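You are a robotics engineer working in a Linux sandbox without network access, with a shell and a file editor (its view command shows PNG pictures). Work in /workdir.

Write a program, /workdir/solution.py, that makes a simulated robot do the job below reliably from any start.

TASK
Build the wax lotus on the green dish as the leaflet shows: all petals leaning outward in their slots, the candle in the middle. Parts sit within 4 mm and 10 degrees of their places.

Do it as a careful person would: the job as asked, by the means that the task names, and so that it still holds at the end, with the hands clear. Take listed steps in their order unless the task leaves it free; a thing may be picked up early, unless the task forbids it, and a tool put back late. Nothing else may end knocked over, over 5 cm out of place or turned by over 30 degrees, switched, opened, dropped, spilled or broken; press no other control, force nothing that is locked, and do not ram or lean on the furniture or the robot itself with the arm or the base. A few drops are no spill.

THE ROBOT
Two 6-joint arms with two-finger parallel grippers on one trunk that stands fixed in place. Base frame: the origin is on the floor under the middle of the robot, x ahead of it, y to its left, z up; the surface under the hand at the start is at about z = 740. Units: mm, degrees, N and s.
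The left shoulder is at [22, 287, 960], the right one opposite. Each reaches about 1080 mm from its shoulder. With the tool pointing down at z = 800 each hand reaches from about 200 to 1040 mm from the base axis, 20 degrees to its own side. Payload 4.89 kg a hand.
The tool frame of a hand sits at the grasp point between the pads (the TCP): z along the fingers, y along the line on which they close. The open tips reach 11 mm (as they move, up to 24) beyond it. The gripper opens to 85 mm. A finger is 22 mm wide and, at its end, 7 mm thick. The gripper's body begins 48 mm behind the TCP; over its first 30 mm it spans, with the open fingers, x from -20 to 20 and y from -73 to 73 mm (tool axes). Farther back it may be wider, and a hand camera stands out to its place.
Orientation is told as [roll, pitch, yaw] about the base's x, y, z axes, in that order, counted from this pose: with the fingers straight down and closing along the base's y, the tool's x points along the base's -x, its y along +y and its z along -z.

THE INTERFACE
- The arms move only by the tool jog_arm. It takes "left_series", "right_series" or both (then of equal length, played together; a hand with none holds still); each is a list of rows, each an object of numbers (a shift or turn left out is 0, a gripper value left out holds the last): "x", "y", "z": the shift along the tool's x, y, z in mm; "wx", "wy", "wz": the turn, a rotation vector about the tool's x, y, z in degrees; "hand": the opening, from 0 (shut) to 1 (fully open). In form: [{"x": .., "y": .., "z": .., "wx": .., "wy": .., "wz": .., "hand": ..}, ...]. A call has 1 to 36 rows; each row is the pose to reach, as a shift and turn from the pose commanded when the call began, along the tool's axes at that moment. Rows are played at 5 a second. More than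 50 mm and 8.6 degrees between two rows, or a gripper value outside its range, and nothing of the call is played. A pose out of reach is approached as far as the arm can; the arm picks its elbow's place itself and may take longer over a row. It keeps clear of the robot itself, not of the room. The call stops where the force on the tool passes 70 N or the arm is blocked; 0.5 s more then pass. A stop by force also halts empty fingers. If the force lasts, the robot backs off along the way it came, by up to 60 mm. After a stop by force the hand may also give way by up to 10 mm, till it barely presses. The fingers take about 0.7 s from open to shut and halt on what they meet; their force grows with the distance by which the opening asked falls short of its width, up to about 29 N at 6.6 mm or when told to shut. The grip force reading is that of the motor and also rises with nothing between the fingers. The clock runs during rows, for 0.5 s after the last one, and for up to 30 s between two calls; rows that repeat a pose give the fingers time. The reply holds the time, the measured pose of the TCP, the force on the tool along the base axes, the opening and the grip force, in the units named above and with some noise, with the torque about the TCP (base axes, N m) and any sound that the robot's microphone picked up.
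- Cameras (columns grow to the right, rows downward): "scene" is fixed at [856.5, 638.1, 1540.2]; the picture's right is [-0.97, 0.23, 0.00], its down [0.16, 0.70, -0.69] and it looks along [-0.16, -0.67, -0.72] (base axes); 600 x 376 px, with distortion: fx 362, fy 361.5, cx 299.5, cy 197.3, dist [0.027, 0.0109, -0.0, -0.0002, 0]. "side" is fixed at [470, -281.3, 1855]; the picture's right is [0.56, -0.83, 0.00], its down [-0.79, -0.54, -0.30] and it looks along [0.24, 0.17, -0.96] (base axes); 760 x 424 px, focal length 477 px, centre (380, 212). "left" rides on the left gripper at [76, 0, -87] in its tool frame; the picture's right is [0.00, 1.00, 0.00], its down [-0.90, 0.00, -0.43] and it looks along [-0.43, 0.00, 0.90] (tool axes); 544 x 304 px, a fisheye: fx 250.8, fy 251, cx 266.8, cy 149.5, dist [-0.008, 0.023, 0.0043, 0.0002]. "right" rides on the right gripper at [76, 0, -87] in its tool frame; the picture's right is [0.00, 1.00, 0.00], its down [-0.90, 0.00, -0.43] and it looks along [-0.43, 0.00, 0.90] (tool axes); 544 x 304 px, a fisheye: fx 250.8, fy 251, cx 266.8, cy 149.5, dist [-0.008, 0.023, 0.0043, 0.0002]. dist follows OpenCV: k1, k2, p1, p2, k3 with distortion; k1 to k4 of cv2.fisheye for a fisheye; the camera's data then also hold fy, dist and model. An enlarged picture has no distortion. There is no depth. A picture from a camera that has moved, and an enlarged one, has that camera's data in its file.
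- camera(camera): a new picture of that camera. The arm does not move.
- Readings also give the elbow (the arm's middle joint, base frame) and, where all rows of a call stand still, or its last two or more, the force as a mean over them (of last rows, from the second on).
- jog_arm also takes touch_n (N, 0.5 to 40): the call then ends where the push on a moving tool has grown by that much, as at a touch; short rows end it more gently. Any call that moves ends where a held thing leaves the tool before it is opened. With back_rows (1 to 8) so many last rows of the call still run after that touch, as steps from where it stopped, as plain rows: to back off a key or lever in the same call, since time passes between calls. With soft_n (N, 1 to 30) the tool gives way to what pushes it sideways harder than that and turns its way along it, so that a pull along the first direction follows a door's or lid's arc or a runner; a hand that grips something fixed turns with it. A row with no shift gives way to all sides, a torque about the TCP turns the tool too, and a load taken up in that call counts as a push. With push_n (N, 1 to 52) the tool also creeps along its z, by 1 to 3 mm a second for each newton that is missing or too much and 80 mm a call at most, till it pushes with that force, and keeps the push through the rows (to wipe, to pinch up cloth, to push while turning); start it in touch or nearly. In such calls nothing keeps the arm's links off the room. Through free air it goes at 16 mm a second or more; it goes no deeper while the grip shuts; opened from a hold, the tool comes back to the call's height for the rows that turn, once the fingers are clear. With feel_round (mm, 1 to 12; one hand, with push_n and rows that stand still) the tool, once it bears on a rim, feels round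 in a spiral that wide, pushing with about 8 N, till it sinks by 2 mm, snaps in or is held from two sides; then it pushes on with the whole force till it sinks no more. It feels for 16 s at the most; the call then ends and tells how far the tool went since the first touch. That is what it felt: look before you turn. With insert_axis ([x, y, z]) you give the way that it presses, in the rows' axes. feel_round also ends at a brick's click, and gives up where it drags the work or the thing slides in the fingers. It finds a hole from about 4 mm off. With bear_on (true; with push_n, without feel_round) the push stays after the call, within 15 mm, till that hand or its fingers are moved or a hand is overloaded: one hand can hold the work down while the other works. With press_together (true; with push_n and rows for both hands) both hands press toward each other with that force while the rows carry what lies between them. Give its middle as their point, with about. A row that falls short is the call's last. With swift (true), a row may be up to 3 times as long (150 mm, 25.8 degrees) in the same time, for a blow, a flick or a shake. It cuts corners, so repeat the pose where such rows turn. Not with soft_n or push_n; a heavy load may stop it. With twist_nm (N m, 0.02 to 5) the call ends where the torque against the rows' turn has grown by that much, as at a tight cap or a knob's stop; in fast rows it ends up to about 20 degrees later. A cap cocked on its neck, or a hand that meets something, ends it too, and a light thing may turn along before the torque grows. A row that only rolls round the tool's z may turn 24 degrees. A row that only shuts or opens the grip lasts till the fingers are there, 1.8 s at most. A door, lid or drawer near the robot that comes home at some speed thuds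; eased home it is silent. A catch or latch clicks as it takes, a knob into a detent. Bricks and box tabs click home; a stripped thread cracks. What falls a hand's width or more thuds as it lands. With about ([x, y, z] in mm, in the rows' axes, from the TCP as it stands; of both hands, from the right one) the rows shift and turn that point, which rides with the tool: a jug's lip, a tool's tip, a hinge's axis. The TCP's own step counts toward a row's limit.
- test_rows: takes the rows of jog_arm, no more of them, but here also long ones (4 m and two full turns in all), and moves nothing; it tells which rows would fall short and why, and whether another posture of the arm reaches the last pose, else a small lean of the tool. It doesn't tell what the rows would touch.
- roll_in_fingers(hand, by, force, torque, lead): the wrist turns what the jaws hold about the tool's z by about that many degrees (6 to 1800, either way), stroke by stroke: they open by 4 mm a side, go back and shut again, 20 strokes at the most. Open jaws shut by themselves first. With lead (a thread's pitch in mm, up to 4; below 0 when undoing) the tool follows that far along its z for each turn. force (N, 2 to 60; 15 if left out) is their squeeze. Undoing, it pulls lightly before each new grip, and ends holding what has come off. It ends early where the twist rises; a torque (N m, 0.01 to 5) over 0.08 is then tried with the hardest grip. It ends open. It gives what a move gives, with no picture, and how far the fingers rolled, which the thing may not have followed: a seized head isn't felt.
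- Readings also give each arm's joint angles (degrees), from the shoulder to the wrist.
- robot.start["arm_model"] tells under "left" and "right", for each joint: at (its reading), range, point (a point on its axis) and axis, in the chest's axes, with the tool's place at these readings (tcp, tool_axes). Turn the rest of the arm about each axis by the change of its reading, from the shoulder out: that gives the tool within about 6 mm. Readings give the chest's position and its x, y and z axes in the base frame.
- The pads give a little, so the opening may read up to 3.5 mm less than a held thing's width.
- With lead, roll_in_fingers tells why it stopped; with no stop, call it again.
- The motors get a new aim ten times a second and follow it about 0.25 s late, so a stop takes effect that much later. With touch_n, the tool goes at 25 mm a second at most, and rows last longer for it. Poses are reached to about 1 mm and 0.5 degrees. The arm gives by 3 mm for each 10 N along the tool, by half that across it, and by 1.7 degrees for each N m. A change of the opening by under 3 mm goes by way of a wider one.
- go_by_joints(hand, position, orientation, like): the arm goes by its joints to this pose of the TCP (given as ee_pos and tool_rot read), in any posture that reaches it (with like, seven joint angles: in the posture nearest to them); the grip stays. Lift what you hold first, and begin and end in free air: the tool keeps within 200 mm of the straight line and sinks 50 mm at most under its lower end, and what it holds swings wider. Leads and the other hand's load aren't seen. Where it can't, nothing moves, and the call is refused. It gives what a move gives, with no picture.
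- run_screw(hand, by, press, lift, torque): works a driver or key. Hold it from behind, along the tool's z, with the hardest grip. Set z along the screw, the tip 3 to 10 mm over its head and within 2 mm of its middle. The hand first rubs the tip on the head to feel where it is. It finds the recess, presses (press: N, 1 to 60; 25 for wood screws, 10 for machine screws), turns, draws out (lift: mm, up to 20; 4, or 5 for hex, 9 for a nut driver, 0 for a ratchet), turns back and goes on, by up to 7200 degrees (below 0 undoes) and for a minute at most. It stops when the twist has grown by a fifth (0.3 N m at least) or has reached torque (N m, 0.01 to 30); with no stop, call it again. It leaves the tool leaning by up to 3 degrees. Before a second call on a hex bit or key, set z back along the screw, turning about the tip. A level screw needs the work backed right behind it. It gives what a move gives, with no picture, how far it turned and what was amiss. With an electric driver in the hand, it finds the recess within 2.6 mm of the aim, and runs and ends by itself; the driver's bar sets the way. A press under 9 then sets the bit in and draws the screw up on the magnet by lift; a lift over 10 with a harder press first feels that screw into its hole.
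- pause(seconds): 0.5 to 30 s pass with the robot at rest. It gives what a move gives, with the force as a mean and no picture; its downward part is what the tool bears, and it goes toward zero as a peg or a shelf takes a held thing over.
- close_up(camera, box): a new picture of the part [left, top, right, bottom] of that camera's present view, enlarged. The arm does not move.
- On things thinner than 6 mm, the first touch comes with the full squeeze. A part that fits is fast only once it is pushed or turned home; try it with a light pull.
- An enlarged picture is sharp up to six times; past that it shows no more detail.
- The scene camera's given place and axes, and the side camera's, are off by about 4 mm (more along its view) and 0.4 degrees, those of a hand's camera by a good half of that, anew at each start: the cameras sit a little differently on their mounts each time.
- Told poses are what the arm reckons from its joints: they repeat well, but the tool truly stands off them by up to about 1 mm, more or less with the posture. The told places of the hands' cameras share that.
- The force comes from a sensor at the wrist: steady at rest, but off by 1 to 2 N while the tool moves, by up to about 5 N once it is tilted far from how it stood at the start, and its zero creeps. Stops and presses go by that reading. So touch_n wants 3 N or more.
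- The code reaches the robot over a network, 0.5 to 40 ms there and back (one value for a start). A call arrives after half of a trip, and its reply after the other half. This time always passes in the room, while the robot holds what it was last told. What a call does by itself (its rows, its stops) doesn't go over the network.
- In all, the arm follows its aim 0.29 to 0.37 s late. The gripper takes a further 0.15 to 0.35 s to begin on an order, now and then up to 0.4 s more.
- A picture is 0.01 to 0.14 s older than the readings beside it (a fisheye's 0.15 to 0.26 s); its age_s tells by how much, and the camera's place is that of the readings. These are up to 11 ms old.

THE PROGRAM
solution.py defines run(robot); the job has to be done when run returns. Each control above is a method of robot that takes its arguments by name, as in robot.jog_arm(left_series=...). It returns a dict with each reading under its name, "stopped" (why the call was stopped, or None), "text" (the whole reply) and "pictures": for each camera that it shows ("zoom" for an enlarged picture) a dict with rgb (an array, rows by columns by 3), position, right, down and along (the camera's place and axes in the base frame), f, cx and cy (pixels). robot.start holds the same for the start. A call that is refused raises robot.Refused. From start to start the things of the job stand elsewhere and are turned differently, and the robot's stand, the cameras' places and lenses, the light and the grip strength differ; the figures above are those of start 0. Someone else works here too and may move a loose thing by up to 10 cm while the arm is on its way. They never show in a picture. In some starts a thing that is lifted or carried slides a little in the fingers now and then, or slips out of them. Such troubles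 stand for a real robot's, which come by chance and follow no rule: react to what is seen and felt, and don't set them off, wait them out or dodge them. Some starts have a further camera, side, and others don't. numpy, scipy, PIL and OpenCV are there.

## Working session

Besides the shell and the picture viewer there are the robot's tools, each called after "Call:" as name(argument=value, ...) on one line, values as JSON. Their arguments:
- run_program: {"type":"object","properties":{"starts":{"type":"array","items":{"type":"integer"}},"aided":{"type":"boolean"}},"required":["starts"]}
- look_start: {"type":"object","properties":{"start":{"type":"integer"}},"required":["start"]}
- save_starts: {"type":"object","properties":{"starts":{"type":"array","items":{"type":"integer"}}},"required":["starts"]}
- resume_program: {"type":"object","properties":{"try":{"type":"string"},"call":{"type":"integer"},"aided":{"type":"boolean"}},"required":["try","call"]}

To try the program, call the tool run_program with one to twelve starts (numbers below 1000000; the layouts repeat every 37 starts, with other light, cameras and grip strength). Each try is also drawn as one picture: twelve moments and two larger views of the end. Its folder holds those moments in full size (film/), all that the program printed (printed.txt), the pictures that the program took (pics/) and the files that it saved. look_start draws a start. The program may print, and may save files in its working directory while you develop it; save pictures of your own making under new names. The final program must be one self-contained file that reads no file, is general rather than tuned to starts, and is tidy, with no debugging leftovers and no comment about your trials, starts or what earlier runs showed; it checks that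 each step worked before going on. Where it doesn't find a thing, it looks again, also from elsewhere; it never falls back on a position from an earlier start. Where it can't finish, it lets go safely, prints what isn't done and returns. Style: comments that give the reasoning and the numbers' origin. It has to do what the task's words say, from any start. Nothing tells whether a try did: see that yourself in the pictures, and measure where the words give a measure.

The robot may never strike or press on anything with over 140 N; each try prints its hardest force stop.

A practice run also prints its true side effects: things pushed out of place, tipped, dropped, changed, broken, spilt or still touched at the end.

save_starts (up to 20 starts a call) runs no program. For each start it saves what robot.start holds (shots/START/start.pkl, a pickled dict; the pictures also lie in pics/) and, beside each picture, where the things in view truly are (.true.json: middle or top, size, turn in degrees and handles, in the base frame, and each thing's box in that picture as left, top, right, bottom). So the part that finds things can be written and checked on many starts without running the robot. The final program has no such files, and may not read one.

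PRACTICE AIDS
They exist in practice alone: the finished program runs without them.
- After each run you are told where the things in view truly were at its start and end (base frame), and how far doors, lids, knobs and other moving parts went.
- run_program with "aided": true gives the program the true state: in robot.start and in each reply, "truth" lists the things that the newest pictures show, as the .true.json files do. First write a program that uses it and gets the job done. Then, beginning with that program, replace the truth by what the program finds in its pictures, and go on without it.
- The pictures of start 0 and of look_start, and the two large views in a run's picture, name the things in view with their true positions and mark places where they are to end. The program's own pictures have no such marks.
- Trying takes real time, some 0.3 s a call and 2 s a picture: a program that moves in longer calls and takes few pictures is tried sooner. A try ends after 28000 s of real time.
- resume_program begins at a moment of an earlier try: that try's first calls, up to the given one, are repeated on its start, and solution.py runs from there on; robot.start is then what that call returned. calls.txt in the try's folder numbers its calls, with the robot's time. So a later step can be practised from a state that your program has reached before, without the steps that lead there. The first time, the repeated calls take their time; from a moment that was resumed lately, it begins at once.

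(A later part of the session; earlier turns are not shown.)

```bash
cd /workdir; sed -n 1,400p src/job.py
```

```text
# ---------------------------------------------------------------- a hand with its camera and its load
class Trouble(Exception):
    """A step did not work out."""


class Lost(Exception):
    """The job cannot be finished."""


# How far a part may lie off its expected place between the pads, by the sort of grasp: in mm along and degrees
# about the tool's axes. Flat pads square it up, so mainly the turn about the closing line is free.
IN_HAND = {'edges': (2.5, 0.4, 2, 2, 6, 3), 'tip': (1.5, 0.3, 1.2, 1.5, 3, 0.5), 'top': (1, 0.3, 0.4, 0.5, 1, 0.1),
           'collar': (2, 0.4, 2, 3, 8, 6), 'flat': (2, 0.4, 2, 3, 8, 3), 'side': (3, 1, 3, 8, 8, 8),
           'ends': (2, 0.4, 2, 4, 12, 3)}
# The turns from which a part that has slid in the fingers is sought.
SLIDES = [(0, 20, 0), (0, -20, 0), (0, 0, 0), (15, 0, 0), (-15, 0, 0), (0, 0, 15), (0, 0, -15),
          (0, 45, 0), (0, -45, 0), (0, 75, 0), (0, -75, 0)]
# A right fit of a held part rates at least this. White wax shows only faintly against the table.
SURE = {'red': 0.7, 'pink': 0.7, 'white': 0.44, 'candle': 0.6}
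# A slot tapers for 4 mm and then leaves about 1.2 mm and 4 degrees of play each way. Where a tab
# sticks, it is tried anew by one such step: mm across, mm outward, degrees of twist.
PECKS = np.array([(0, 0, 0), (0, 1, 0), (0, -1, 0), (1.2, 0, 0), (-1.2, 0, 0), (0, 0, 3.5), (0, 0, -3.5)])


class Hand(Arm):
    def __init__(self, robot, side):
        super().__init__(robot, side)
        self.home = Pose(DOWN, [330, -self.sign * 370, 1050])
        self.lens = robot.start['pictures'][side]
        self.mount, self.table, self.other = Pose(), None, None
        self.part = self.grasp = None                   # what it holds, and how

    def carried(self, pose=None):
        """The held part, with the tool where it is or at a pose."""
        return self.part.at((pose or self.pose) @ self.grasp.settled.inv())

    def hold(self, part, grasp, pose):
        """Note that the part is held by this sort of grasp, and that it now is at this pose."""
        self.part = part
        self.grasp = Grasp(part.kind, grasp.name, pose.inv() @ self.pose, round(max(self.width, 2)), grasp.play)

    def fit_load(self, views, spread, slide=None):
        """The held part, fitted from where it was between the pads, or from that place turned by slide."""
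        pads, part = self.pose @ Pose(p=[0, 0, tip_reach(self.width) - 7]), self.carried()
        slack = (1.2,) * 3 * (views[0].table is not views[-1].table)        # the two arms differ by that much
        if slide:
            part.pose = pads @ Pose(turn(slide)) @ pads.inv() @ part.pose
        return fit(part.in_any_light(), views, (8, 5, 3, 2, 1.2, 0.8)[not slide:], (*spread, *slack), pads.R, pads.p)

    def balls(self, pose):
        """Balls around the arm with its fingers and its load, or None where it cannot stand so."""
        balls = arm_balls(self, pose, self.width)
        ends = [(*pose([0, side * (self.width / 2 + 5), 0]), 26) for side in (1, -1)]
        return None if balls is None else np.r_[balls, ends + ([(*self.carried(pose).middle, 48)] if self.part else [])]

    def raised(self, pose):
        """The pose, lifted if need be till the fingers and the load pass over all that stands on the table."""
        low = min(finger_tips(pose, round(self.width)), self.carried(pose).lowest if self.part else NEVER)
        return pose.shifted(UP * max(0, CRUISE - low))

    def check_load(self, why):
        if self.part and (self.width < 1 or 'left the tool' in (why or '')):
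            raise Trouble(f'the {self.part.kind} part has left the fingers')

    def go(self, *goals, **options):
        """A move that is expected to meet nothing."""
        why = self.move(*goals, **options)
        self.check_load(why)
        if why:
            raise Trouble(why)

    def feel(self, goal, force=4, step=4):
        """Move slowly until something is touched. Returns how far short of the goal that was."""
        way = unit(goal.p - self.aim.p + 1e-9)
        self.check_load(self.move(goal, step=step, rest=1, touch_n=force))
        return (goal.p - self.pose.p) @ way

    def descend(self, pose, shut):
        """Feel forward to a pose at which the fingers are to shut so far. Tells whether nothing was in the way."""
        if finger_tips(pose, round(self.opening), shut) > TABLE + 1.5:
            short = self.feel(pose)
            if short > 0.7:
                self.move(self.aim.backed(0.4), rest=1)
            return short < 3
        # The finger tips are to end just over the table, so they feel for it, down to 2.5 mm under its expected height.
        steep, over = -pose.R[2, 2], finger_tips(pose, round(self.opening)) - TABLE
        higher = self.feel(pose.backed(-(over + 2.5) / steep)) * steep - 2.5
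        note('table', higher)  # DEBUG
        if higher < 2.2:
            self.go(pose.shifted(UP * higher), rest=1)
        return higher < 2.2

    def box_around(self, point, radius):
        """The box that holds a ball in the fisheye's picture, where a ray lands at f times its angle."""
        local = (self.pose @ CAMERA).inv()(point)
        centre = [self.lens['cx'], self.lens['cy']] + self.lens['f'] * math.radians(angle(local, UP)) * unit(local[:2] + 1e-9)
        size = np.array(self.lens['rgb'].shape[1::-1]) - 1
        half = min(self.lens['f'] * radius / np.linalg.norm(local), size[1] / 2)
        centre = np.clip(centre, half, size - half)
        return [int(v) for v in (*(centre - half), *(centre + half))]


def table_colour(picture):
    """The commonest colour in a picture of the table."""
    pixels = picture['rgb'][::3, ::3].reshape(-1, 3) + 1.
    colour = np.median(pixels, 0)
    for _ in range(3):
        off = np.log(pixels / colour)
        colour = np.median(pixels[(np.ptp(off, axis=1) < 0.12) & (abs(off[:, 1]) < 0.3)], 0)
    return colour


# ---------------------------------------------------------------- the job
class Job:
    def __init__(self, robot):
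        self.robot = robot
        self.hands = right, left = Hand(robot, 'right'), Hand(robot, 'left')
        right.other, left.other = left, right
        self.things, self.dish, self.leaflet = [], None, None
        self.borders = (0., 2000., -2000., 2000.)       # open, until they have been seen
        self.doubts = []                                # places where something unexplained was seen
        self.failed = []                                # tool poses of grasps that did not work
        self.rack_places, self.outdated = {}, False     # where the racks stood at first; whether one has moved since the last survey
        self.pushed = []                                # places and directions of earlier pushes

    def loose(self, kind=None):
        return [thing for thing in self.things if thing.kind in COUNTS and kind in (None, thing.kind) and thing.slot is None]

    def built(self):
        return [thing for thing in self.things if thing.slot is not None]

    def racks(self):
        return [thing for thing in self.things if thing.kind == 'wood']

    def flower(self):
        return [self.dish] + self.built()

    def free_slots(self, kind):
        taken = [thing.slot for thing in self.built() if thing.kind == kind]
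        return [(index, mouth) for index, mouth in enumerate(mouths_of(kind, self.dish.pose)) if index not in taken]

    # ------------------------------------------------------------ getting about
    def clearance(self, hand, poses, room):
        """The least gap that the arm leaves to the room and to the other arm on these poses."""
        other, gap = hand.other.balls(hand.other.pose), NEVER
        for pose in poses:
            balls = hand.balls(hand.eased(pose))
            if balls is None:
                return -NEVER
            gap = min(gap, room.body_gap(balls), NEVER if other is None else ball_gap(balls, other))
        return gap

    def room_for(self, hand):
        return Room([thing for thing in self.things if thing not in (hand.part, hand.other.part)], self.borders)

    def route(self, hand, goal):
        """Poses that lead to a goal: up, across and down; if that is barred, by way of upright poses nearer home."""
        room, start, end = self.room_for(hand), hand.raised(hand.aim), hand.raised(goal)

        def nearer(pose, share, rise):
            p = pose.p + (hand.home.p - pose.p) * share + UP * rise
            return hand.pose_of(p, -UP, hand.roll(pose))

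        ways = [[], *([nearer(a, share, rise) for a in ends] for share, rise in ((0, 0), (0.2, 0), (0, 100), (0.4, 60), (0.7, 0))
                      for ends in ([end], [start], [start, end]))]
        first, last = (self.clearance(hand, [pose], room) for pose in (start, end))
        needed = min(15, last - 1, max(first - 1, -10))
        best = (-10., None)
        for way in ways:
            stops = [start, *way, end]
            poses = [pose for a, b in zip(stops, stops[1:]) for pose in hand.line(a, b, 30.)]
            # An arm that stands too near to something may leave by any way that makes it no worse.
            poses = itertools.dropwhile(lambda pose: first - 1 <= self.clearance(hand, [pose], room) < -9, poses)
            gap = self.clearance(hand, poses, room)
            if gap > best[0]:
                best = (gap, stops)
                if gap >= needed:
                    break
        if best[1] is None:
            raise Trouble('no free way for the arm')
        return best[1] + [goal]

    def travel(self, hand, goal, **options):
        hand.go(*self.route(hand, goal), **options)

    def park(self, hand):
        if hand.aim.gap(hand.home)[0] > 10:
            # The roll is kept within a quarter turn, which keeps the camera off the wall and the trunk.
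            self.travel(hand, hand.pose_of(hand.home.p, -UP, float(np.clip(hand.roll(hand.aim), -90, 90))))

    # ------------------------------------------------------------ looking
    def zoom(self, hand, box):
        picture = self.robot.close_up(camera=hand.side, box=box)['pictures']['zoom']
        if hand.table is None:
            hand.table = table_colour(picture)
        screens = [(each.pose, hand_boxes(round(each.width))) for each in self.hands]
        screens += [leaflet_screen(self.leaflet)] if self.leaflet else []
        return View(picture, hand.table, hand.pose, hand.mount, screens)

    def look(self, hand, point, radius):
        return self.zoom(hand, hand.box_around(point, radius))

    def stand_for(self, hand, point, yaw, slant, distance, above=8.):
        """Go to a viewpoint, or to a like one that the arm can take. Tells whether there was one."""
        room = self.room_for(hand)
        for more, turned in sorted(itertools.product(range(0, 45, 5), (0, -30, 30, -60, 60)), key=lambda o: o[0] + abs(o[1]) / 3):
            pose = viewpoint(point, yaw + turned, slant + more, distance, above)
            if hand.joints(pose) and self.clearance(hand, [pose], room) > 15:
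                self.travel(hand, pose, opening=85, rest=3)
                return True
        return False

    def find_dish(self, hand):
        """Roughly where the dish is, from high over the middle of the table, or else from beside that."""
        for x, y in ((680, -50), (680, -250), (680, 150), (480, -50), (850, -50)):
            if self.stand_for(hand, np.array([x, y, TABLE]), 0, 5, 450, 13):
                near = green_spot(self.zoom(hand, [120, 0, 420, 180]))
                if near is not None:
                    return near
        raise Trouble('the dish was not found')

    def calibrate(self, hand):
        """Four views of the dish's rims tell its pose and how the camera really sits on the hand."""
        self.park(hand.other)
        for shift in (0, 20, -20):
            near = self.find_dish(hand)
            middle = near + 30 * UP
            views = [self.look(hand, middle, 85) for yaw, slant, distance in ((0, 5, 230), (0, 40, 240), (75, 30, 220), (-75, 30, 220))
                     if self.stand_for(hand, middle, yaw + shift + 25 * hand.sign, slant, distance)]
            pose = search_dish(views[0], near)
            pose, mount, agreeing, shown = max((fit_dish(views, pose, reaches, calibrate=True) for reaches in
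                                                ((3, 2, 1.2, 0.8), (4.5, 3, 2, 1.5, 1.2, 0.8))), key=lambda result: result[2])
            note('calibrated', hand.side, pose.p, turn_of(pose.R)[2], mount.p, turn_of(mount.R), agreeing, shown)  # DEBUG
            if agreeing > 0.65 * shown:                 # nine in ten agree with a right fit
                break
        else:
            raise Trouble('the dish does not look as expected')
        # The two arms differ by up to 3 mm on where the dish is. More than that means that it has been moved.
        moved = self.dish is not None and self.dish.pose.gap(pose)[0] > 6
        if self.dish is None or moved:
            self.dish = Thing('green', Pose(pose.R, [*pose.p[:2], TABLE]), dish_shape())
            self.things = [self.dish]
        hand.mount, hand.offset = mount, hand.offset + self.dish.pose.p - pose.p
        hand.read(hand.reply)
        hand.aim = hand.pose
        if moved:
            self.calibrate(hand.other)

    def sweep(self, hand, shift=0):
        """Six views that cover this hand's half of the table."""
        self.park(hand.other)
        views = []
        for x, y, slant in ((-200, 130, 0), (30, 130, 5), (270, 130, 22), (270, 360, 22), (30, 360, 5), (-200, 360, 0)):
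            point = self.dish.pose.p + [x - shift / 2, -hand.sign * (y + shift), 0]
            if self.stand_for(hand, point, 20 * hand.sign * (y < 200), slant, 400 / math.cos(math.radians(slant)), 5):
                views.append(self.zoom(hand, [122, 0, 412, 280]))
        self.park(hand)
        return views

    def take_stock(self, views):
        """Build the picture of the table anew from views of all of it."""
        grid = plan_grid(self.dish.pose.p, 480, 680, 4, TABLE)
        if self.leaflet is None:
            self.borders, self.leaflet = find_borders(views, grid), find_leaflet(views, grid)
            for view in views:
                view.screens += [leaflet_screen(self.leaflet)] if self.leaflet else []
        self.things = [*self.flower(), *find_racks(views, grid + 8 * UP)] + [self.leaflet] * bool(self.leaflet)
        self.rack_places, self.outdated = {rack.shape: rack.pose.p for rack in self.racks()} | self.rack_places, False
        self.doubts = discover([view.behind(self.flower()) for view in views], self.things, self.borders)
        self.note_seated()
        print('found', {kind: len(self.loose(kind)) for kind in COUNTS})

    def nearest_hand(self, point):
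        return self.hands[int(point[1] > self.dish.pose.p[1] + 50)]

    def search(self, place):
        """Look at a patch of the table from three sides; drop what is gone from it and add what is new."""
        hand, place = self.nearest_hand(place), np.array([*place[:2], TABLE + 15])
        self.park(hand.other)
        views = [self.look(hand, place, 170).behind(self.flower()) for yaw, slant in ((0, 0), (50, 25), (-50, 25))
                 if self.stand_for(hand, place, yaw, slant, 340, 10)]
        for rack in self.racks():
            fitted = fit_rack(rack, [view.behind(self.loose()) for view in views])
            if fitted and len(fitted.views) == 3:
                note('rack', fitted.quality, fitted.pose.p - rack.pose.p)  # DEBUG
                self.outdated |= fitted.quality < 0.3   # it rates over 0.5 if it is about there, and under 0.2 if not
                rack.pose = fitted.pose
        for part in self.loose():
            if len(best_views(part, views)) > 1:
                fitted = settled(fit(part, best_views(part, views), (4, 2.5, 1.5, 1)))
                part.pose = fitted.on_table()
                if fitted.quality < GOOD:
                    self.things.remove(part)
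        self.doubts += discover(views, self.things, self.borders)
        self.note_seated()
        note('searched', place, {kind: len(self.loose(kind)) for kind in COUNTS})  # DEBUG

    def note_seated(self):
        """A part that is found standing in a free slot counts as built in. One too many of its kind is a false find."""
        for part in self.loose():
            for index, mouth in self.free_slots(part.kind):
                if in_place(part, seated(part.kind, mouth)):
                    part.pose, part.slot, part.moves = seated(part.kind, mouth), index, 0
        self.things = [thing for thing in self.things if thing not in self.loose() or self.free_slots(thing.kind)]

    def move_dish(self, pose):
        """Note that the dish, with all that stands in it, is at this pose."""
        change = Pose(pose.R, [*pose.p[:2], TABLE]) @ self.dish.pose.inv()
        for thing in self.flower():
            thing.pose = change @ thing.pose

    def dish_is_there(self, views):
        """Whether the views show the flower about where it was. If it has crept a little, that is noted."""
        pose, _, agreeing, shown = fit_dish(views, self.dish.pose, (4.5, 3, 2, 1.2, 0.8), (3, 3, 0.7, 2))
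        # With a right fit 40 to 90 % of the shown rims agree, fewer the more petals shade them; else 25 % at most.
        rims = agreeing > 0.33 * shown + 10
        if rims and (pose.gap(self.dish.pose)[0] > 1.5 or pose.gap(self.dish.pose)[1] > 1):
            self.move_dish(pose)
        petals = [agreement(part, views) for part in self.built() if max(part.shown(view) for view in views) > 0.4]
        note('flower', agreeing, shown, np.median(petals + [0]), pose.p - self.dish.pose.p)  # DEBUG
        return rims or shown < 60 or np.median(petals + [0]) > 0.4

    def sits_well(self, part, views):
        """Whether the views show a built part where it belongs, if they show that place at all."""
        place = part.in_any_light()
        views = [view.behind([thing for thing in self.flower() if thing is not part]) for view in views]
        found = fit(place, views, (3, 2, 1.2), (1.5, 1.5, 1.5, 5, 5, 5), place.pose.R, place.pose(6 * UP))
        snap('seated', found, place)  # DEBUG
        return found.quality > 0.45 and in_place(found, place.pose)

    def inspect(self):
        """Look at the flower from three sides; seek it if it has been moved. Tells whether all is in place.

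        A part that is not, in a second set of views as well, counts as loose again."""
        hand, near = min(self.hands, key=lambda hand: hand.aim.gap(self.dish.pose)[0]), self.dish.pose.p
        self.park(hand.other)
        wrong, verdicts = self.built(), 0
        for bearing in np.array([25, -15, 55, 5, 40]) * hand.sign:
            middle = self.dish.pose.p + 60 * UP
            views = [self.look(hand, middle, 130).behind(self.built()) for yaw, slant in ((0, 0), (70, 30), (-70, 30))
                     if self.stand_for(hand, middle, bearing + yaw, slant, 290, 10)]
            if self.dish_is_there(views):
                wrong, verdicts = [part for part in wrong if not self.sits_well(part, views)], verdicts + 1
                if not wrong or verdicts == 2:
                    break
            elif self.stand_for(hand, near, bearing, 0, 440, 13):
                petals = [part.at(self.dish.pose.inv() @ part.pose) for part in self.built()]
                self.move_dish(search_dish(self.look(hand, near, 230), near, 110, petals))
        if not verdicts:
            raise Trouble('the dish was not found again')
        for part in wrong:
            print(f'a {part.kind} part is not in its place')
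            part.slot = None
        if wrong:
            self.search(self.dish.pose.p)
        return not wrong

    def two_views(self, hand, part, hover, opening):
        """A view of a part from the side of the hover pose and one from that pose."""
        room, pivot = self.room_for(hand), Pose(p=part.middle)
        sides = [pivot @ Pose(turn(hover.R @ way * amount)) @ pivot.inv() @ hover.backed(15)
                 for amount in (32, 22) for way in ((1, 0, 0), (-1, 0, 0), (0, 1, 0), (0, -1, 0))]
        # Wide apart is best; on the table, so is looking down steeply. In the air the part's face should show.
        line = lambda pose: unit(part.middle - pose(CAMERA.p))
        worth = lambda pose: angle(line(pose), line(hover)) / 30 - hand.aim.gap(pose)[0] / 2000 + \
            (2 * abs(line(pose) @ part.pose.R @ RESTING[part.kind]) if hand.other.part else -2 * line(pose)[2])
        side = max((pose for pose in sides if self.clearance(hand, [pose], room) > 10), key=worth, default=None)
        if side is None:
            raise Trouble('no second viewpoint')
        self.travel(hand, side, opening=max(opening, 60), rest=3)
        first = self.look(hand, part.middle, 65)
        hand.go(hover, rest=3)
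        others = [thing for thing in self.things if thing is not part and thing.kind != 'paper']
        return [view.behind(others) for view in (first, self.look(hand, part.middle, 65))]

    def find_again(self, part, views):
        """Refresh a lying part's pose from new views. It may have been nudged, or taken for its mirror image."""
        best = fit(part, views, (6, 4, 2.5, 1.5, 1))
        if best.quality < 0.75:
            others = [thing for thing in self.things if thing is not part]
            for view in views:
                for _, middle, blob in blobs(part.kind, view, others, self.borders):
                    rival = np.linalg.norm((middle - part.middle)[:2]) < 50 and identify(part.kind, view, blob, views)
                    if rival and rival.quality > best.quality + 0.03 and not any(overlap(rival, other) for other in others):
                        best = rival
        snap('found', best, part)  # DEBUG
        if best.quality < GOOD:
            self.things.remove(part)
            raise Trouble(f'the {part.kind} part is not where it was')
        best = settled(right_way_up(best) if part.kind == 'candle' else best)
        note('settled', best.quality, best.pose.R[2] * 10, best.lowest - TABLE)  # DEBUG
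        part.pose = best.on_table()

    def find_held(self, hand, views, spread=None):
        """Fit the held part about its place between the pads; if it is not there, look where it has slid."""
        part, spread = hand.carried(), spread or IN_HAND[hand.grasp.name]
        if max(part.shown(view) for view in views) < 0.25:
            return
```

```bash
cd /workdir; sed -n 401,800p src/job.py; cat src/debug.py
```

```text
        best = near = hand.fit_load(views, spread)
        for slide in SLIDES if near.quality < SURE[part.kind] else ():
            trial = hand.fit_load(views, (5, 2, 5, 8, 12, 8), slide)
            if trial.quality > max(best.quality, near.quality + 0.15):
                best = trial
                if best.quality > SURE[part.kind] + 0.15:
                    break
        snap('held', best, part)  # DEBUG
        if best.quality < 0.6 * SURE[part.kind]:
            raise Trouble(f'the {part.kind} part is not seen in the hand')
        hand.hold(hand.part, hand.grasp, best.pose)

    def measure_held(self, hand):
        """Measure the held part with both cameras, and send the other hand home."""
        self.find_held(hand, [self.look(each, hand.carried().middle, 55) for each in (hand, hand.other)])
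        self.park(hand.other)

    def show(self, hand):
        """Turn the held part's face to the other hand's camera, away from the flower, and measure it anew."""
        room, place = self.room_for(hand), self.dish.pose.p + MEETING
        mine, theirs = ([Pose(rot_x(50 * each.sign) @ DOWN @ rot_z(roll), place) for roll in (0, 180, 90, -90)]
                        for each in (hand, hand.other))
        mine.sort(key=lambda pose: -abs(hand.carried(pose).pose.R @ RESTING[hand.part.kind] @ theirs[0].R[:, 2]))
        for each, poses in ((hand, [pose.shifted(place - hand.carried(pose).middle) for pose in mine]),
                            (hand.other, [pose.backed(HOVER) for pose in theirs])):
            pose = next((pose for pose in poses if self.clearance(each, [pose], room) > 5), None)
            if pose is None:
                raise Trouble('no room to show the part to the other hand')
            self.travel(each, pose, rest=3)
        self.measure_held(hand)

    # ------------------------------------------------------------ handling
    def close_on(self, hand, part, grasp):
        """From the hover pose onto a part. Where that fails, the hand is back at that pose, empty."""
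        pose = part.pose @ grasp.pose
        hand.go(pose.backed(min(HOVER, max(50, (pose.p - hand.aim.p) @ pose.R[:, 2]))), pose.backed(36), opening=grasp.opening, step=30)
        if hand.descend(pose, grasp.width):
            hand.grip(0)
            note('closed', grasp.name, hand.pose.gap(pose)[0], hand.width, grasp.width, hand.force)  # DEBUG
            if max(1, grasp.width - 4) < hand.width < grasp.width + 4:
                hand.hold(part, grasp, hand.pose @ grasp.settled.inv())
                return
            hand.grip(grasp.opening)
        self.failed.append(pose)
        hand.move(hand.aim.backed(30), pose.backed(HOVER), step=20)
        raise Trouble(f'the grasp on the {part.kind} part failed')

    def let_go(self, hand, opening, back=70):
        hand.grip(opening)
        hand.part = None
        hand.go(hand.aim.backed(25), hand.aim.backed(back), step=12, rest=3)

    def pick(self, part, choose):
        """Look at a part closely and lift it, by the hand and grasp that choose(planner, hands) rates best.

        Returns that hand, or None if the close look shows that it cannot be done."""
        _, hand, grasp = choose(Planner(self, part), self.hands)
        if hand:
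            self.park(hand.other)
            self.find_again(part, self.two_views(hand, part, (part.pose @ grasp.pose).backed(HOVER), grasp.opening))
            cost, hand, grasp = choose(Planner(self, part), [hand])
        if not hand:
            part.moves += 1
            return None
        hover = (part.pose @ grasp.pose).backed(HOVER)
        note('pick', part.kind, part.middle, hand.side, grasp.name, 'cost', cost, 'tilt', tilt_of(hover), 'theta', tilt_of(grasp.pose))  # DEBUG
        if hover.gap(hand.aim)[1] > 25:
            self.travel(hand, hover)
        self.close_on(hand, part, grasp)
        part.slot = None
        if hand.feel(hand.aim.shifted(25 * UP), force=8) > 3:
            self.failed.append(part.pose @ grasp.pose)
            self.let_go(hand, grasp.opening, HOVER)
            raise Trouble(f'the {part.kind} part does not come up')
        hand.go(hand.raised(hand.aim), step=25, rest=3)
        self.find_held(hand, [self.look(hand, hand.carried().middle, 60)])
        return hand

    def pass_over(self, giver):
        """Give the held part to the other hand, which measures it first. Returns that hand."""
        part, taker = giver.part, giver.other
        for _ in range(3):
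            cost, grasp, pose = Planner(self, part).best_meeting(giver, giver.grasp)
            note('meeting', cost, grasp and grasp.name, grasp and tilt_of(grasp.pose))  # DEBUG
            if grasp is None:
                break
            self.travel(giver, pose @ giver.grasp.settled)
            part.pose = giver.carried().pose
            views = self.two_views(taker, part, (part.pose @ grasp.pose).backed(HOVER), grasp.opening)
            self.find_held(giver, views + [self.look(giver, part.middle, 60)], (2.5, 2.5, 2.5) + IN_HAND[giver.grasp.name][3:])
            part.pose = giver.carried().pose
            if gap_between(giver.grasp, grasp) > 1 and Planner(self, part).meeting_cost(giver, giver.grasp, grasp, part.pose) < NEVER:
                self.close_on(taker, part, grasp)
                self.let_go(giver, giver.grasp.opening + 2, 90)
                self.measure_held(taker)
                return taker
            self.park(taker)
        raise Trouble(f'no way to pass the {part.kind} part over')

    def aim_at(self, hand, index, wary=True):
        """From one picture, measure the dish and the held part. Returns the slot's mouth as this arm reckons it,
        and whether the part was found about where it had been in the fingers."""
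        part, spread = hand.carried(), np.array(IN_HAND[hand.grasp.name])
        view = self.look(hand, part.pose(15 * UP), 70).behind(self.built() + [part])
        dish, _, agreeing, shown = fit_dish([view], self.dish.pose, (2.5, 1.5, 0.8), (1.2, 1.2, 0.7, 0.3))
        note('dish', dish.p - self.dish.pose.p, agreeing, shown)  # DEBUG
        found = hand.fit_load([view.behind(self.flower())], 0.6 * spread)
        snap('held', found, part)  # DEBUG
        good, near = found.quality > SURE[part.kind], found.pose.gap(part.pose)[0] < spread[0]
        # A petal that is held by its tip shows only its edge, which is easily mixed up with the petals behind it.
        if good and (near or hand.grasp.name != 'tip' or not wary):
            hand.hold(hand.part, hand.grasp, found.pose)
        return mouths_of(part.kind, dish)[index], good and near

    def set_in(self, hand, index, spin, shown):
        """Set the held part, turned by spin, into a slot and let go. Tells False if it has to be measured anew first.

        shown tells how often that has been done. The first time after, a slide on the way here is believed."""
        part, sink = hand.part, SINK[hand.part.kind]
        mouth = mouths_of(part.kind, self.dish.pose)[index]
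        # A petal that is held by its edges pivots inward under a push, so it does better to meet the outer rim.
        bias = 0.6 * (hand.grasp.name == 'edges')
        tab = lambda: mouth.inv()(hand.carried().pose.p)

        def at(height, x=0., y=0., twist=0.):
            goal = mouth @ Pose(rot_z(spin + twist), [x, y + bias, height])
            return hand.eased(goal @ hand.grasp.settled, goal.p)

        self.travel(hand, hand.raised(at(30)), rest=3)
        view = self.look(hand, (hand.carried().middle + self.dish.pose.p + 40 * UP) / 2, 105)
        if not self.dish_is_there([view.behind(self.built() + [hand.carried()])]):
            raise Trouble('the dish is not where it was')
        mouth = mouths_of(part.kind, self.dish.pose)[index]
        steady = False
        if hand.feel(at(25), force=6, step=5) < 3:
            hand.go(at(25), rest=2)
            mouth, steady = self.aim_at(hand, index, wary=shown != 1)
            note('aim', tab(), turn_of((mouth.inv() @ hand.carried().pose).R))  # DEBUG
        elif shown:
            raise Trouble('something lies over the slot')
        if steady or shown:
            hand.go(at(20), rest=0)
            hand.feel(at(4))
            for peck in [*PECKS, *2 * PECKS[1:]] if shown else PECKS[:5]:
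                if peck.any():
                    hand.go(hand.aim.shifted(2 * UP), at(tab()[2] + 2, *peck), rest=0)
                # 5 N is safely under the 8 N at which a red petal pivots between the pads.
                hand.feel(at(-sink - 3, *peck), force=5, step=2)
                note('down', *peck[:2], -tab()[2], peck[2], hand.force)  # DEBUG
                if tab()[2] < 3.5 - sink:
                    mouth = self.aim_at(hand, index)[0]
                    note('in', tab(), turn_of((mouth.inv() @ hand.carried().pose).R))  # DEBUG
                    break
            if tab()[2] < 4 - sink and math.hypot(*tab()[:2]) < 5:
                self.let_go(hand, hand.grasp.release)
                part.pose = seated(part.kind, mouths_of(part.kind, self.dish.pose)[index])
                part.slot, part.moves = index, 0
                return True
        hand.go(hand.raised(hand.aim), step=6)
        return False

    def put_down(self, hand):
        """Lay the held part on a free patch of the table."""
        part = hand.part
        pose = Planner(self, part).best_spot(hand, hand.grasp)
        if pose is None:
            raise Trouble('no free patch on the table')
        self.travel(hand, pose.shifted(45 * UP))
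        short = hand.feel(pose.shifted(-5 * UP))
        note('put down', pose.p, short)  # DEBUG
        part.pose = hand.carried().pose
        self.let_go(hand, min(85, hand.grasp.opening + (4 if hand.grasp.name == 'edges' else 25)))

    def move_aside(self, part):
        print(f'laying a {part.kind} part down elsewhere')
        stirs_flower = self.in_flower(part)
        hand = self.pick(part, Planner.best_pick)
        if hand:
            part.moves += 1
            self.put_down(hand)
            self.search(part.middle)
            if stirs_flower:
                self.search(self.dish.pose.p)

    def nudge(self, part):
        """Push a part away from what hems it in, with the shut fingers."""
        print(f'pushing a {part.kind} part into the open')
        part.moves += 1
        hand, pose, *_ = Planner(self, part).best_push(self.hands)
        if hand:
            self.park(hand.other)
            self.find_again(part, self.two_views(hand, part, hand.eased(Pose(pose.R, part.middle).backed(HOVER)), 60))
            hand, pose, shift, point = Planner(self, part).best_push([hand])
        if not hand:
            raise Trouble(f'the {part.kind} part is out of reach')
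        self.pushed.append((point, unit(shift)))
        self.travel(hand, pose.backed(40), opening=0)
        note('push', part.middle, pose.p, shift)  # DEBUG
        if hand.descend(pose, 0):
            short = hand.feel(hand.aim.shifted(shift))
            note('pushed', short, hand.force, hand.pose.p)  # DEBUG
        hand.go(hand.aim.shifted(UP - 2 * unit(shift)), hand.aim.shifted(40 * UP - 2 * unit(shift)), step=15)
        self.search(part.middle + shift / 2)

    def build_in(self, part):
        hand, shown = self.pick(part, Planner.best_plan), 0
        if not hand:
            return
        for _ in range(4):
            planner = Planner(self, part)
            cost, index, spin = planner.best_slot(hand, hand.grasp)
            note('slot', index, cost)  # DEBUG
            if cost > 6 and planner.best_meeting(hand, hand.grasp)[0] < cost:
                hand, shown = self.pass_over(hand), 0
            elif cost < NEVER and self.set_in(hand, index, spin, shown):
                if self.sits_well(part, [self.look(hand, part.middle, 65)]) or self.inspect():
                    print(f'{part.kind} part {len(self.built())} is in place')
                return
            elif cost == NEVER and shown:
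                break
            else:
                note('show')  # DEBUG
                self.show(hand)
                shown += 1
        part.moves += 1
        raise Trouble(f'the {part.kind} part does not go into a slot')

    # ------------------------------------------------------------ the order of things
    def from_dish(self, point):
        return np.linalg.norm((point - self.dish.pose.p)[:2])

    def in_flower(self, part):
        """Whether a part is on the dish, or under the red petals' eaves and has withstood all attempts."""
        return self.from_dish(part.middle) < (DISH_RADIUS + 10 if part.moves < 4 else 150)

    def in_the_way(self, part):
        """Whether a part that is needed later would touch the red petals, or be hard to get once they stand."""
        ring = [Thing('red', seated('red', mouth)) for _, mouth in self.free_slots('red')]
        if not ring or part.kind == 'red' or part.moves > 2 or self.from_dish(part.middle) > 210:
            return False
        room = Room(ring, self.borders)
        return room.part_gap(part.cloud) < 8 or room.covers(part) or \
            Planner(self, part, ring).best_pick(self.hands)[0] > min(5.5, Planner(self, part).best_pick(self.hands)[0] + 1)

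    def next_move(self, kind):
        """What to do next towards this kind: a method, and the part to apply it to. Parts near the dish go first.

        The more often a part has been handled in vain, the more risk is accepted."""
        options = []
        for part in sorted(self.loose(), key=lambda part: self.from_dish(part.middle)):
            urgent = self.in_flower(part) or self.in_the_way(part)
            if urgent or part.kind == kind:
                planner = Planner(self, part)
                method, rate, limit = (self.build_in, planner.best_plan, 7.5) if part.kind == kind else \
                    (self.move_aside, planner.best_pick, 5.5)
                cost = rate(self.hands)[0] + 5 * planner.room.covers(part) - 2 * part.moves
                if cost < limit:
                    return method, part
                options = [(cost, part)] + options * (not urgent)
                if urgent:
                    break
        # Only hard cases are left. Lay the part down anew, or first take away what lies next to it, or push it.
        part = min(options, key=lambda option: option[0])[1]
        room = Room([part], self.borders)
        for other in sorted(self.loose(), key=lambda other: (other is not part, room.part_gap(other.cloud))):
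            if room.part_gap(other.cloud) < 20 and (other is part or other.moves < 3):
                planner = Planner(self, other)
                if planner.best_pick(self.hands)[0] + 5 * planner.room.covers(other) - 2 * part.moves < 6.5:
                    return self.move_aside, other
        if self.in_flower(part) and self.built():
            # There is no room to push in the flower, so that is taken apart, in the reverse order of building.
            order = lambda other: (-list(COUNTS).index(other.kind), other.moves, room.part_gap(other.cloud))
            return self.move_aside, min(self.built(), key=order)
        return self.nudge, part

    def empty_hands(self):
        """Lay down what the hands still hold and park them. Returns the places where parts may now lie."""
        places = []
        for hand in sorted(self.hands, key=lambda hand: hand.part is not None):
            if hand.part:
                hand.grip(0)
                if hand.width > 1:
                    hand.go(hand.raised(hand.aim), step=8)
                    self.put_down(hand)
                else:
                    self.things.remove(hand.part)
                    hand.part = None
                places.append(hand.pose.p)
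            self.park(hand)
        return places

    def survey(self, shift):
        self.inspect()
        self.take_stock([view for hand in self.hands for view in self.sweep(hand, shift)])

    def recover(self, place, streak):
        """After a trouble, look anew where things may have changed; if troubles follow each other, everywhere."""
        places = [hand.pose.p for hand in self.hands if hand.part]
        at_dish = any(self.from_dish(point) < 170 for point in places)
        places = self.empty_hands() or [place]
        if streak % 3 == 0:
            self.survey((40, -40)[streak % 2])
        elif at_dish:
            self.inspect()
        for point in places:
            self.search(point)

    def look_for(self, kind, attempt):
        """Look for missing parts: where something unexplained was seen, and then over the whole table again."""
        doubts = [place for seen, place in self.doubts if seen == kind] + [self.dish.pose.p] * (attempt > 1)
        while doubts and not self.loose(kind):
            place = doubts.pop()
            doubts = [other for other in doubts if np.linalg.norm(other - place) > 80]
            self.search(place)
        if self.free_slots(kind) and not self.loose(kind):
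            self.survey((0, 40, -40)[attempt % 3])

    def first_look(self):
        views = []
        for hand in self.hands:
            self.calibrate(hand)
            views += self.sweep(hand)
        self.take_stock(views)

    def build(self):
        streak, searches, place = 0, 0, self.dish.pose.p
        for _ in range(90):                             # 20 steps do it where nothing is in the way
            try:
                if streak:
                    self.recover(place, streak)
                if self.outdated:
                    self.survey(0)
                kind = next((kind for kind in COUNTS if self.free_slots(kind)), None)
                if kind is None:
                    if self.inspect():
                        return
                elif self.loose(kind):
                    method, part = self.next_move(kind)
                    place = part.middle
                    method(part)
                elif (searches := searches + 1) < 8:
                    self.look_for(kind, searches)
                else:
                    raise Lost(f'a {kind} part is nowhere to be found')
                streak = 0
            except (Trouble, self.robot.Refused) as trouble:
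                print('trouble:', str(trouble)[:120])
                streak += 1
                if streak > 10:
                    break
        raise Lost('too many steps have failed')

    def finish(self):
        """Leave the hands empty and clear of the work. If no free patch can be reached, a part is set down on the spot."""
        for attempt in range(2):
            try:
                return self.empty_hands()
            except (Trouble, self.robot.Refused):
                for hand in self.hands:
                    if hand.part:
                        hand.move(hand.aim.shifted(UP * (TABLE - hand.carried().lowest)), step=4, touch_n=4)
                        hand.grip(min(85, hand.width + 15))
                        hand.part = None
                    hand.move(hand.raised(hand.aim), step=15)


def run(robot):
    job = Job(robot)
    try:
        job.first_look()
        job.build()
        print('the lotus is built')
    except (Trouble, Lost, robot.Refused) as reason:
        missing = {kind: len(job.free_slots(kind)) for kind in COUNTS} if job.dish else COUNTS
        print(f'not done ({reason}); parts missing from the dish: {missing}')
    finally:
        job.finish()


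import resource, pickle, time, traceback, builtins, os
import ctypes; LIBC = ctypes.CDLL(None)
LOG, T0, JOB = [], time.time(), []
np.set_printoptions(precision=1, suppress=True, linewidth=200)
def _f(x): return f'{x:.2f}' if isinstance(x, (float, np.floating)) else str(x)
def note(*a):
    LIBC.malloc_trim(0)
    t = max(h.reply['t'] for h in JOB[0].hands) if JOB else 0
    with open('log.txt', 'a') as f: f.write(f'{t:6.0f} {time.time() - T0:5.0f} c{CALLS[0]} ' + ' '.join(map(_f, a)) + '\n')
def print(*a):
    note('##', *a)
    if str(a[0]).startswith(('not done','the lotus')): builtins.print(*a)
def snap(tag, found, before):
    d = before.pose.inv() @ found.pose
    ids = [v.id for v in found.views]
    note(tag, found.kind, 'q', found.quality, 'views', ids, 'moved', d.p, turn_of(d.R), 'up', found.pose.R[2] * 10, 'low', found.lowest - TABLE)
    dump(('fit', tag, found.kind, found.colour, (found.pose.R, found.pose.p), (before.pose.R, before.pose.p), found.quality, ids, [v.pose.p for v in found.views]))
def dump(entry):
    with open('log.pkl', 'ab') as f: pickle.dump(entry, f)
_zoom, _init, _run, CALLS = Job.zoom, Job.__init__, run, [0]
def zoom(self, hand, box):
    v = _zoom(self, hand, box); v.id = len(LOG); LOG.append(0)
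    pic = {k: x for k, x in v.picture.items() if k != 'rgb'}
    dump(('view', v.id, hand.side, cv2.imencode('.png', v.picture['rgb'])[1], pic, hand.table, (hand.mount.R, hand.mount.p), hand.offset,
          [(h.pose.R, h.pose.p, h.width) for h in self.hands], [(t.kind, t.pose.R, t.pose.p, t.slot, len(t.shape.vertices)) for t in self.things], self.borders))
    return v
def init(self, robot):
    _init(self, robot); JOB[:] = [self]
Job.zoom, Job.__init__ = zoom, init
class Counted:
    def __init__(self, robot): self._r = robot
    def __getattr__(self, name):
        x = getattr(self._r, name)
        if name not in ('jog_arm', 'close_up', 'camera', 'pause'): return x
        def call(**k):
            CALLS[0] += 1; r = x(**k)
            if r.get('stopped') and 'touch_n' not in k: note('STOP', r['stopped'][:200])
            extra = [l for l in r['text'].split('\n') if any(w in l for w in ('sound', 'hear', 'thud', 'click', 'crack'))]
            if extra: note('SOUND', extra)
            return r
        return call
def run(robot):
    if 'LIMIT' in globals():
        _set = Job.build_in
        def limited(self, part):
            if len(self.built()) >= LIMIT: raise SystemError('limit')
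            _set(self, part)
        Job.build_in = limited
    try: _run(Counted(robot))
    except Exception: builtins.print(traceback.format_exc()[-900:]); note(traceback.format_exc())
    builtins.print('built', len(JOB[0].built()), 'real', round(time.time() - T0), 'cpu', round(time.process_time()), 'MB', resource.getrusage(resource.RUSAGE_SELF).ru_maxrss // 1024)
def resume(blob):
    import base64
    S = pickle.loads(base64.b64decode(blob))
    def first_look(self):
        for h in self.hands:
            h.table, m, h.offset = S[h.side]; h.mount = Pose(*m); h.read(h.reply); h.aim = h.pose; h.opening = h.width
        self.borders = S['borders']
        for k, R, p, slot, n in S['things']:
            shape = None
            if k == 'green': shape = dish_shape()
            if k == 'paper': shape = Shape(8., hull([[x - 32, y, z] for y in (-213, 213) for x, z in ((0, 0), (138, 284), (145, 284), (145, 0))]))
            if k == 'wood':
                shape = [s for r in RACKS for s in [rack_shape(*r)] if len(s.vertices) == n][0]; self.rack_places[shape] = p
            t = Thing(k, Pose(R, p), shape); t.slot = slot; self.things.append(t)
            if k == 'green': self.dish = t
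            if k == 'paper': self.leaflet = t
        self.inspect(); self.search(self.dish.pose.p)
    Job.first_look = first_look
```

```bash
cd /workdir; ./build.sh final; awk 'length>120' solution.py | wc -l; awk 'length>120 {print FILENAME":"FNR": "length}' src/head.py src/kin.py src/hand.py src/cam.py src/shapes.py src/dish.py src/find.py src/plan.py src/job.py | tr '\n' ' '; python -m pyflakes solution.py 2>&1 | head; cat tmp/ed.py; for s in 12 13 15 18; do echo "=== $s"; python tmp/ep.py 019_start$s | cut -c1-160 | head -50; done; grep -c 'found {' runs/019*/log.txt; grep trouble runs/019*/log.txt | cut -c1-170
```

```text
2202 solution.py
40
src/hand.py:37: 121 src/cam.py:127: 124 src/shapes.py:129: 121 src/dish.py:73: 122 src/find.py:81: 121 src/find.py:82: 123 src/find.py:171: 121 src/find.py:177: 126 src/find.py:188: 121 src/plan.py:11: 134 src/plan.py:28: 121 src/plan.py:46: 123 src/plan.py:58: 125 src/plan.py:66: 139 src/plan.py:73: 132 src/plan.py:154: 122 src/plan.py:205: 126 src/plan.py:225: 128 src/plan.py:328: 125 src/plan.py:332: 124 src/plan.py:335: 132 src/plan.py:340: 125 src/plan.py:344: 122 src/plan.py:352: 131 src/plan.py:376: 128 src/plan.py:388: 123 src/plan.py:406: 121 src/job.py:98: 126 src/job.py:125: 133 src/job.py:129: 125 src/job.py:166: 129 src/job.py:208: 130 src/job.py:230: 135 src/job.py:234: 126 src/job.py:235: 122 src/job.py:386: 124 src/job.py:436: 136 src/job.py:466: 144 src/job.py:490: 127 src/job.py:492: 134 src/job.py:643: 123 src/job.py:754: 123 
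python3.13: No module named pyflakes
def sub(f,a,b,n=1):
    f='/workdir/src/'+f+'.py';s=open(f).read();assert s.count(a)>=1,(f,a);assert n==0 or s.count(a)==1,(f,a,'twice');open(f,'w').write(s.replace(a,b))
def between(f,a,b,new):
    "replace from the start of a up to (not including) b"
    f='/workdir/src/'+f+'.py';s=open(f).read();i=s.index(a);j=s.index(b,i) if b else len(s);open(f,'w').write(s[:i]+new+s[j:])
=== 12
c47 layi Fw.96v22 (715,-138,744) L edges 0.05 t0/80 T-0.1 [edges 1 w32] H.77v24 put2 srch8651 Fr.94v28 (649,15,752) L edges 0.74 t22/20 [edges 1 w50] H.95v30 S1
c92 layi Fw.79v35 (913,-158,756) R collar 1.53 t5/70 T-0.2 [collar 1 w15] H.65v37 put2 rack 0.83 [-0.2 0.2 -0. ] srch7651 Fr.97v41 (930,97,758) L edges 0.46 t12
c249 layi Fr.93v83 (753,133,758) L collar 2.42 t25/30 [collar 0 w15] H.88v85 put3 srch1651 Fr.92v89 (570,44,752) R edges 1.48 t22/20 [edges 0 w50] H.96v91 S3:0.
c401 layi Fp.93v129 (1094,-428,748) R edges 1.37 t38/100 [edges 1 w44] H.95v131 put4 srch0251 Fp.97v135 (569,45,748) R edges 3.01 t32/30 T0.0 [edges 1 w44] H.89
c447 push Fp.96v142 push [ 760.7 -282.1 759.8] [ 715.9 -319.8 777.4] [36.8 30.9 0. ] pushed 19.15 [-0.5 0. -0.2] [ 737.8 -301.4 777.6] rack 0.67 [ 1.1 0.1 -0. ]
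c653 layi Fw.86v207 (1007,-344,744) R collar 5.48 t9/80 T-0.6 [collar 1 w16] H.63v209 put5 rack 0.81 [-1. -0.1 -0. ] srch0011 Fw.94v213 (568,-168,744) L edges 3
=== 13
c47 layi Fp.98v22 (633,-50,748) L edges 0.00 t2/60 [edges 1 w44] H.82v24 put4 srch8651 Fr.94v28 (899,-2,752) L edges 4.85 t7/50 [edges 1 w50] H.91v30 S0:2.33 fl
c90 layi Fp.95v35 (762,-146,751) L edges 0.95 t14/60 T-1.0 [edges 1 w44] H.85v37 put3 srch7651 Fr.94v41 (788,155,752) L edges 0.74 t22/20 [edges 0 w50] H.93v43 
c162 Fr.93v55 (540,-8,752) L edges 0.74 t22/20 [edges 1 w50] H.94v57 S6:0.31 fl238/260 H.90v59 d5.6 d12.7 H.91v60 in(0.3,1.1,-12.2) seat.97v61 OK4
c208 Fr.98v69 (759,326,785) L edges 0.76 t3/0 [edges 0 w50] H.91v71 S1:0.28 fl380/429 H.90v73 show  H.90v74 S3:1.89 fl327/411 H.93v77 d4.8 d12.5 H.91v78 in(0.1,
c262 layi Fr.92v87 (756,440,753) L collar 2.56 t26/31 [collar 1 w16] H.97v89 put4 srch1651 Fr.92v93 (520,64,752) R edges 2.99 t22/20 [edges 0 w50] H.95v95 S7:2.
c331 push Fr.97v106 push [629. -62.7 752.1] [646.9 -96.4 765.4] [-32.1 38.3 0. ] T-0.6 pushed 0.35 [ 0.5 -0.7 -0.2] [614.8 -58.3 765. ] rack 0.83 [ 0.3 0.2 -0. 
c348 layi Fr.94v111 (600,-33,752) L collar 2.45 t24/40 [collar 1 w16] H.90v113 put2 srch1651 Fr.96v117 (491,34,752) R edges 2.99 t22/20 [edges 0 w50] H.94v119 S
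c511 Fp.96v156 (655,-416,748) R edges 4.31 t8/70 [edges 0 w44] H.74v158 SNone:inf M1.74 H.86v159 [tip 1 w6] H.92v162 S1:1.25 fl195/303 H.85v165 d1.3 d1.1 d-0.2 
c617 Fw.92v187 (593,-179,744) L edges 3.97 t0/80 T-0.2 [edges 1 w32] H.58v189 SNone:inf M1.45 H.61v190 [tip 0 w6] H.58v193 S1:0.09 fl117/202 H.48v196 d4.3 d4.0 
c732 layi Fw.78v223 (874,-402,746) R ends 2.92 t1/79 [ends 1 w68] H.86v225 !STOP stopped in row 10 (right hand): the held thing left the tool !the white part ha
c752 push Fw.63v229 push [ 681. -230.1 756.6] [ 650.7 -217.3 777.4] [ 41.6 -24. 0. ] pushed 33.77 [0.6 0.1 0. ] [ 663.7 -224.5 777.8] rack 0.77 [ 0.4 -0. -0. ] 
c768 push Fw.78v234 push [ 686.4 -235.2 755.4] [ 686.4 -184.1 777.4] [ -0. -48. 0.] pushed -0.20 [-0.1 -0.3 -0.5] [ 687.2 -232. 777.1] rack 0.76 [-0.1 0. -0. ] 
c782 push Fw.62v239 push [ 687.6 -272.4 756. ] [ 687.6 -221.4 777.4] [ -0. -48. 0.] pushed -0.30 [ 0.1 -0.8 0.4] [ 687.3 -270.2 777.8] rack 0.76 [ 0.3 -0.1 -0. 
c796 layi Fw.74v244 (690,-310,757) R ends 5.70 t5/100 [ends 11 w31] !the grasp on the white part failed
=== 15
c450 Fp.97v147 (908,-341,748) R edges 3.01 t32/30 T-0.9 [edges 1 w44] !STOP stopped in row 7 (right hand): the held thing left the tool; !the pink part has left
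c566 Fw.55v183 !the white part is not where it was
c648 layi Fw.86v212 (847,-146,754) R edges 1.79 t4/60 [edges 0 w32] H.76v214 put3 srch0011 Fw.93v218 (470,-86,744) R edges 3.97 t0/80 T-0.4 [edges 1 w32] H.75v2
=== 18
c47 layi Fw.94v22 (702,63,744) L collar 1.51 t0/80 T-0.6 [collar 1 w15] H.51v24 put5 srch8651 Fr.94v28 (830,30,752) L edges 0.74 t22/20 [edges 0 w50] H.94v30 S0
c124 Fr.96v42 (846,211,759) L edges 3.78 t22/21 [edges 0 w50] H.94v44 S4:0.36 !STOP stopped in row 7 (left hand): the held thing left the tool;  !the red part h
c277 layi Fr.96v91 (863,137,752) L collar 3.43 t12/43 [collar 1 w16] H.88v93 put5 srch1651 Fr.94v97 (469,46,752) R edges 1.62 t22/20 [edges 0 w50] H.95v99 S7:0.
c479 layi Fp.98v154 (728,-230,749) R collar 4.80 t18/60 [collar 0 w16] H.64v156 put5 srch0151 Fp.96v160 (438,13,748) R edges 3.02 t32/30 T-0.1 [edges 0 w44] H.9
runs/019_start10/log.txt:1
runs/019_start11/log.txt:1
runs/019_start12/log.txt:1
runs/019_start13/log.txt:1
runs/019_start15/log.txt:1
runs/019_start18/log.txt:1
runs/019_start7/log.txt:1
runs/019_start8/log.txt:1
runs/019_start10/log.txt:   901  1279 c411 ## trouble: the grasp on the pink part failed
runs/019_start10/log.txt:  1106  1613 c500 ## trouble: the pink part has left the fingers
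runs/019_start11/log.txt:  1075  1546 c493 ## trouble: the pink part is not where it was
runs/019_start13/log.txt:   690  1004 c316 ## trouble: the red part has left the fingers
runs/019_start13/log.txt:  1588  2342 c744 ## trouble: the white part has left the fingers
runs/019_start13/log.txt:  1767  2567 c806 ## trouble: the grasp on the white part failed
runs/019_start15/log.txt:  1017  1551 c456 ## trouble: the pink part has left the fingers
runs/019_start15/log.txt:  1240  1905 c566 ## trouble: the white part is not where it was
runs/019_start18/log.txt:   289   461 c131 ## trouble: the red part has left the fingers
runs/019_start8/log.txt:   623   927 c282 ## trouble: the red part is not where it was
runs/019_start8/log.txt:  1035  1538 c458 ## trouble: the grasp on the pink part failed
```

```bash
cd /workdir; ls runs/019_start11 runs/019_start11/film; cat tmp/ep.py
```

```text
runs/019_start11:
calls.txt
film
film.png
log.pkl
log.txt
pics
printed.txt
solution.py

runs/019_start11/film:
00_0s.png
01_55s.png
02_119s.png
03_192s.png
04_304s.png
05_420s.png
06_645s.png
07_852s.png
08_1053s.png
09_1300s.png
10_1524s.png
11_1861s.png
# one line per episode:  python tmp/ep.py RUN [all] [from to]
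import sys,re
run=sys.argv[1];ALL='all' in sys.argv;rng=[int(a) for a in sys.argv[2:] if a.isdigit()] or [0,99999]
num=lambda s:[float(x) for x in re.findall(r'-?\d+\.?\d*',s)]
cur='';last='';rep=0
def flush():
    global cur,last,rep
    if cur and (ALL or '!' in cur or 'push' in cur or 'layi' in cur or 'not in' in cur or cur.count(' d')>1): print(cur[:330])
    cur=''
for l in open(f'/workdir/runs/{run}/log.txt'):
    w=l.split()
    if len(w)<4 or not re.match(r'c\d+$',w[2]) or not rng[0]<=int(w[2][1:])<=rng[1]: continue
    k=w[3];rest=l.split(k,1)[1].strip();V=lambda:re.search(r'views \[(\d+)',l).group(1)
    if not cur: cur=w[2]
    if k=='found': cur+=f' F{w[4][0]}{w[6][1:]}v{V()}'
    elif k=='pick':
        n=num(rest);m=re.search(r'\] (\w)\w+ (\w+) cost (\S+) tilt (\d+)\S* theta (\d+)',l);cur+=f' ({n[0]:.0f},{n[1]:.0f},{n[2]:.0f}) {m[1].upper()} {m[2]} {m[3]} t{m[4]}/{m[5]}'
    elif k=='closed': cur+=f' [{w[4]} {float(w[5]):.0f} w{float(w[6]):.0f}]'
    elif k=='held':
        n=num(l.split('moved')[1]);cur+=f' H{w[6][1:]}v{V()}'
        if max(map(abs,n[:3]))>5 or max(map(abs,n[3:6]))>8: cur+=f'({sum(x*x for x in n[:3])**.5:.0f}mm {sum(x*x for x in n[3:6])**.5:.0f}deg)'
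    elif k=='meeting': cur+=f' M{w[4]}'
    elif k=='slot': cur+=f' S{w[4]}:{w[5]}'
    elif k=='down': cur+=f' d{float(w[6]):.1f}'
    elif k=='table': cur+=f' T{float(w[4]):.1f}'
    elif k=='flower': cur+=f' fl{w[4]}/{w[5]}'
    elif k=='in': n=num(rest);cur+=f' in({n[0]},{n[1]},{n[2]})'
    elif k=='seated': cur+=f' seat{w[6][1:]}v{V()}' if 'fl' not in cur.split()[-1] or w[4]=='white' or float(w[6])<.6 else ''
    elif k=='searched': cur+=' srch'+''.join(re.findall(r': (\d)',l))
    elif k=='put': cur+=f' put{float(w[-1]):.0f}'
    elif k in('dish','aim','calibrated','settled'): pass
    elif k=='##':
        if 'trouble' in l: cur+=' !'+rest[9:60];flush()
        elif 'in place' in l: cur+=' OK'+w[6];flush()
        elif 'laying' in l or 'pushing' in l: 
            if ' ' in cur: flush()
            cur=w[2]+' '+w[4][:4]
        else: cur+=' '+rest[:60]
    else: cur+=' '+('!' if k in('SOUND','STOP') else '')+k+' '+re.sub(r'\s+',' ',rest)[:60]
flush()
```

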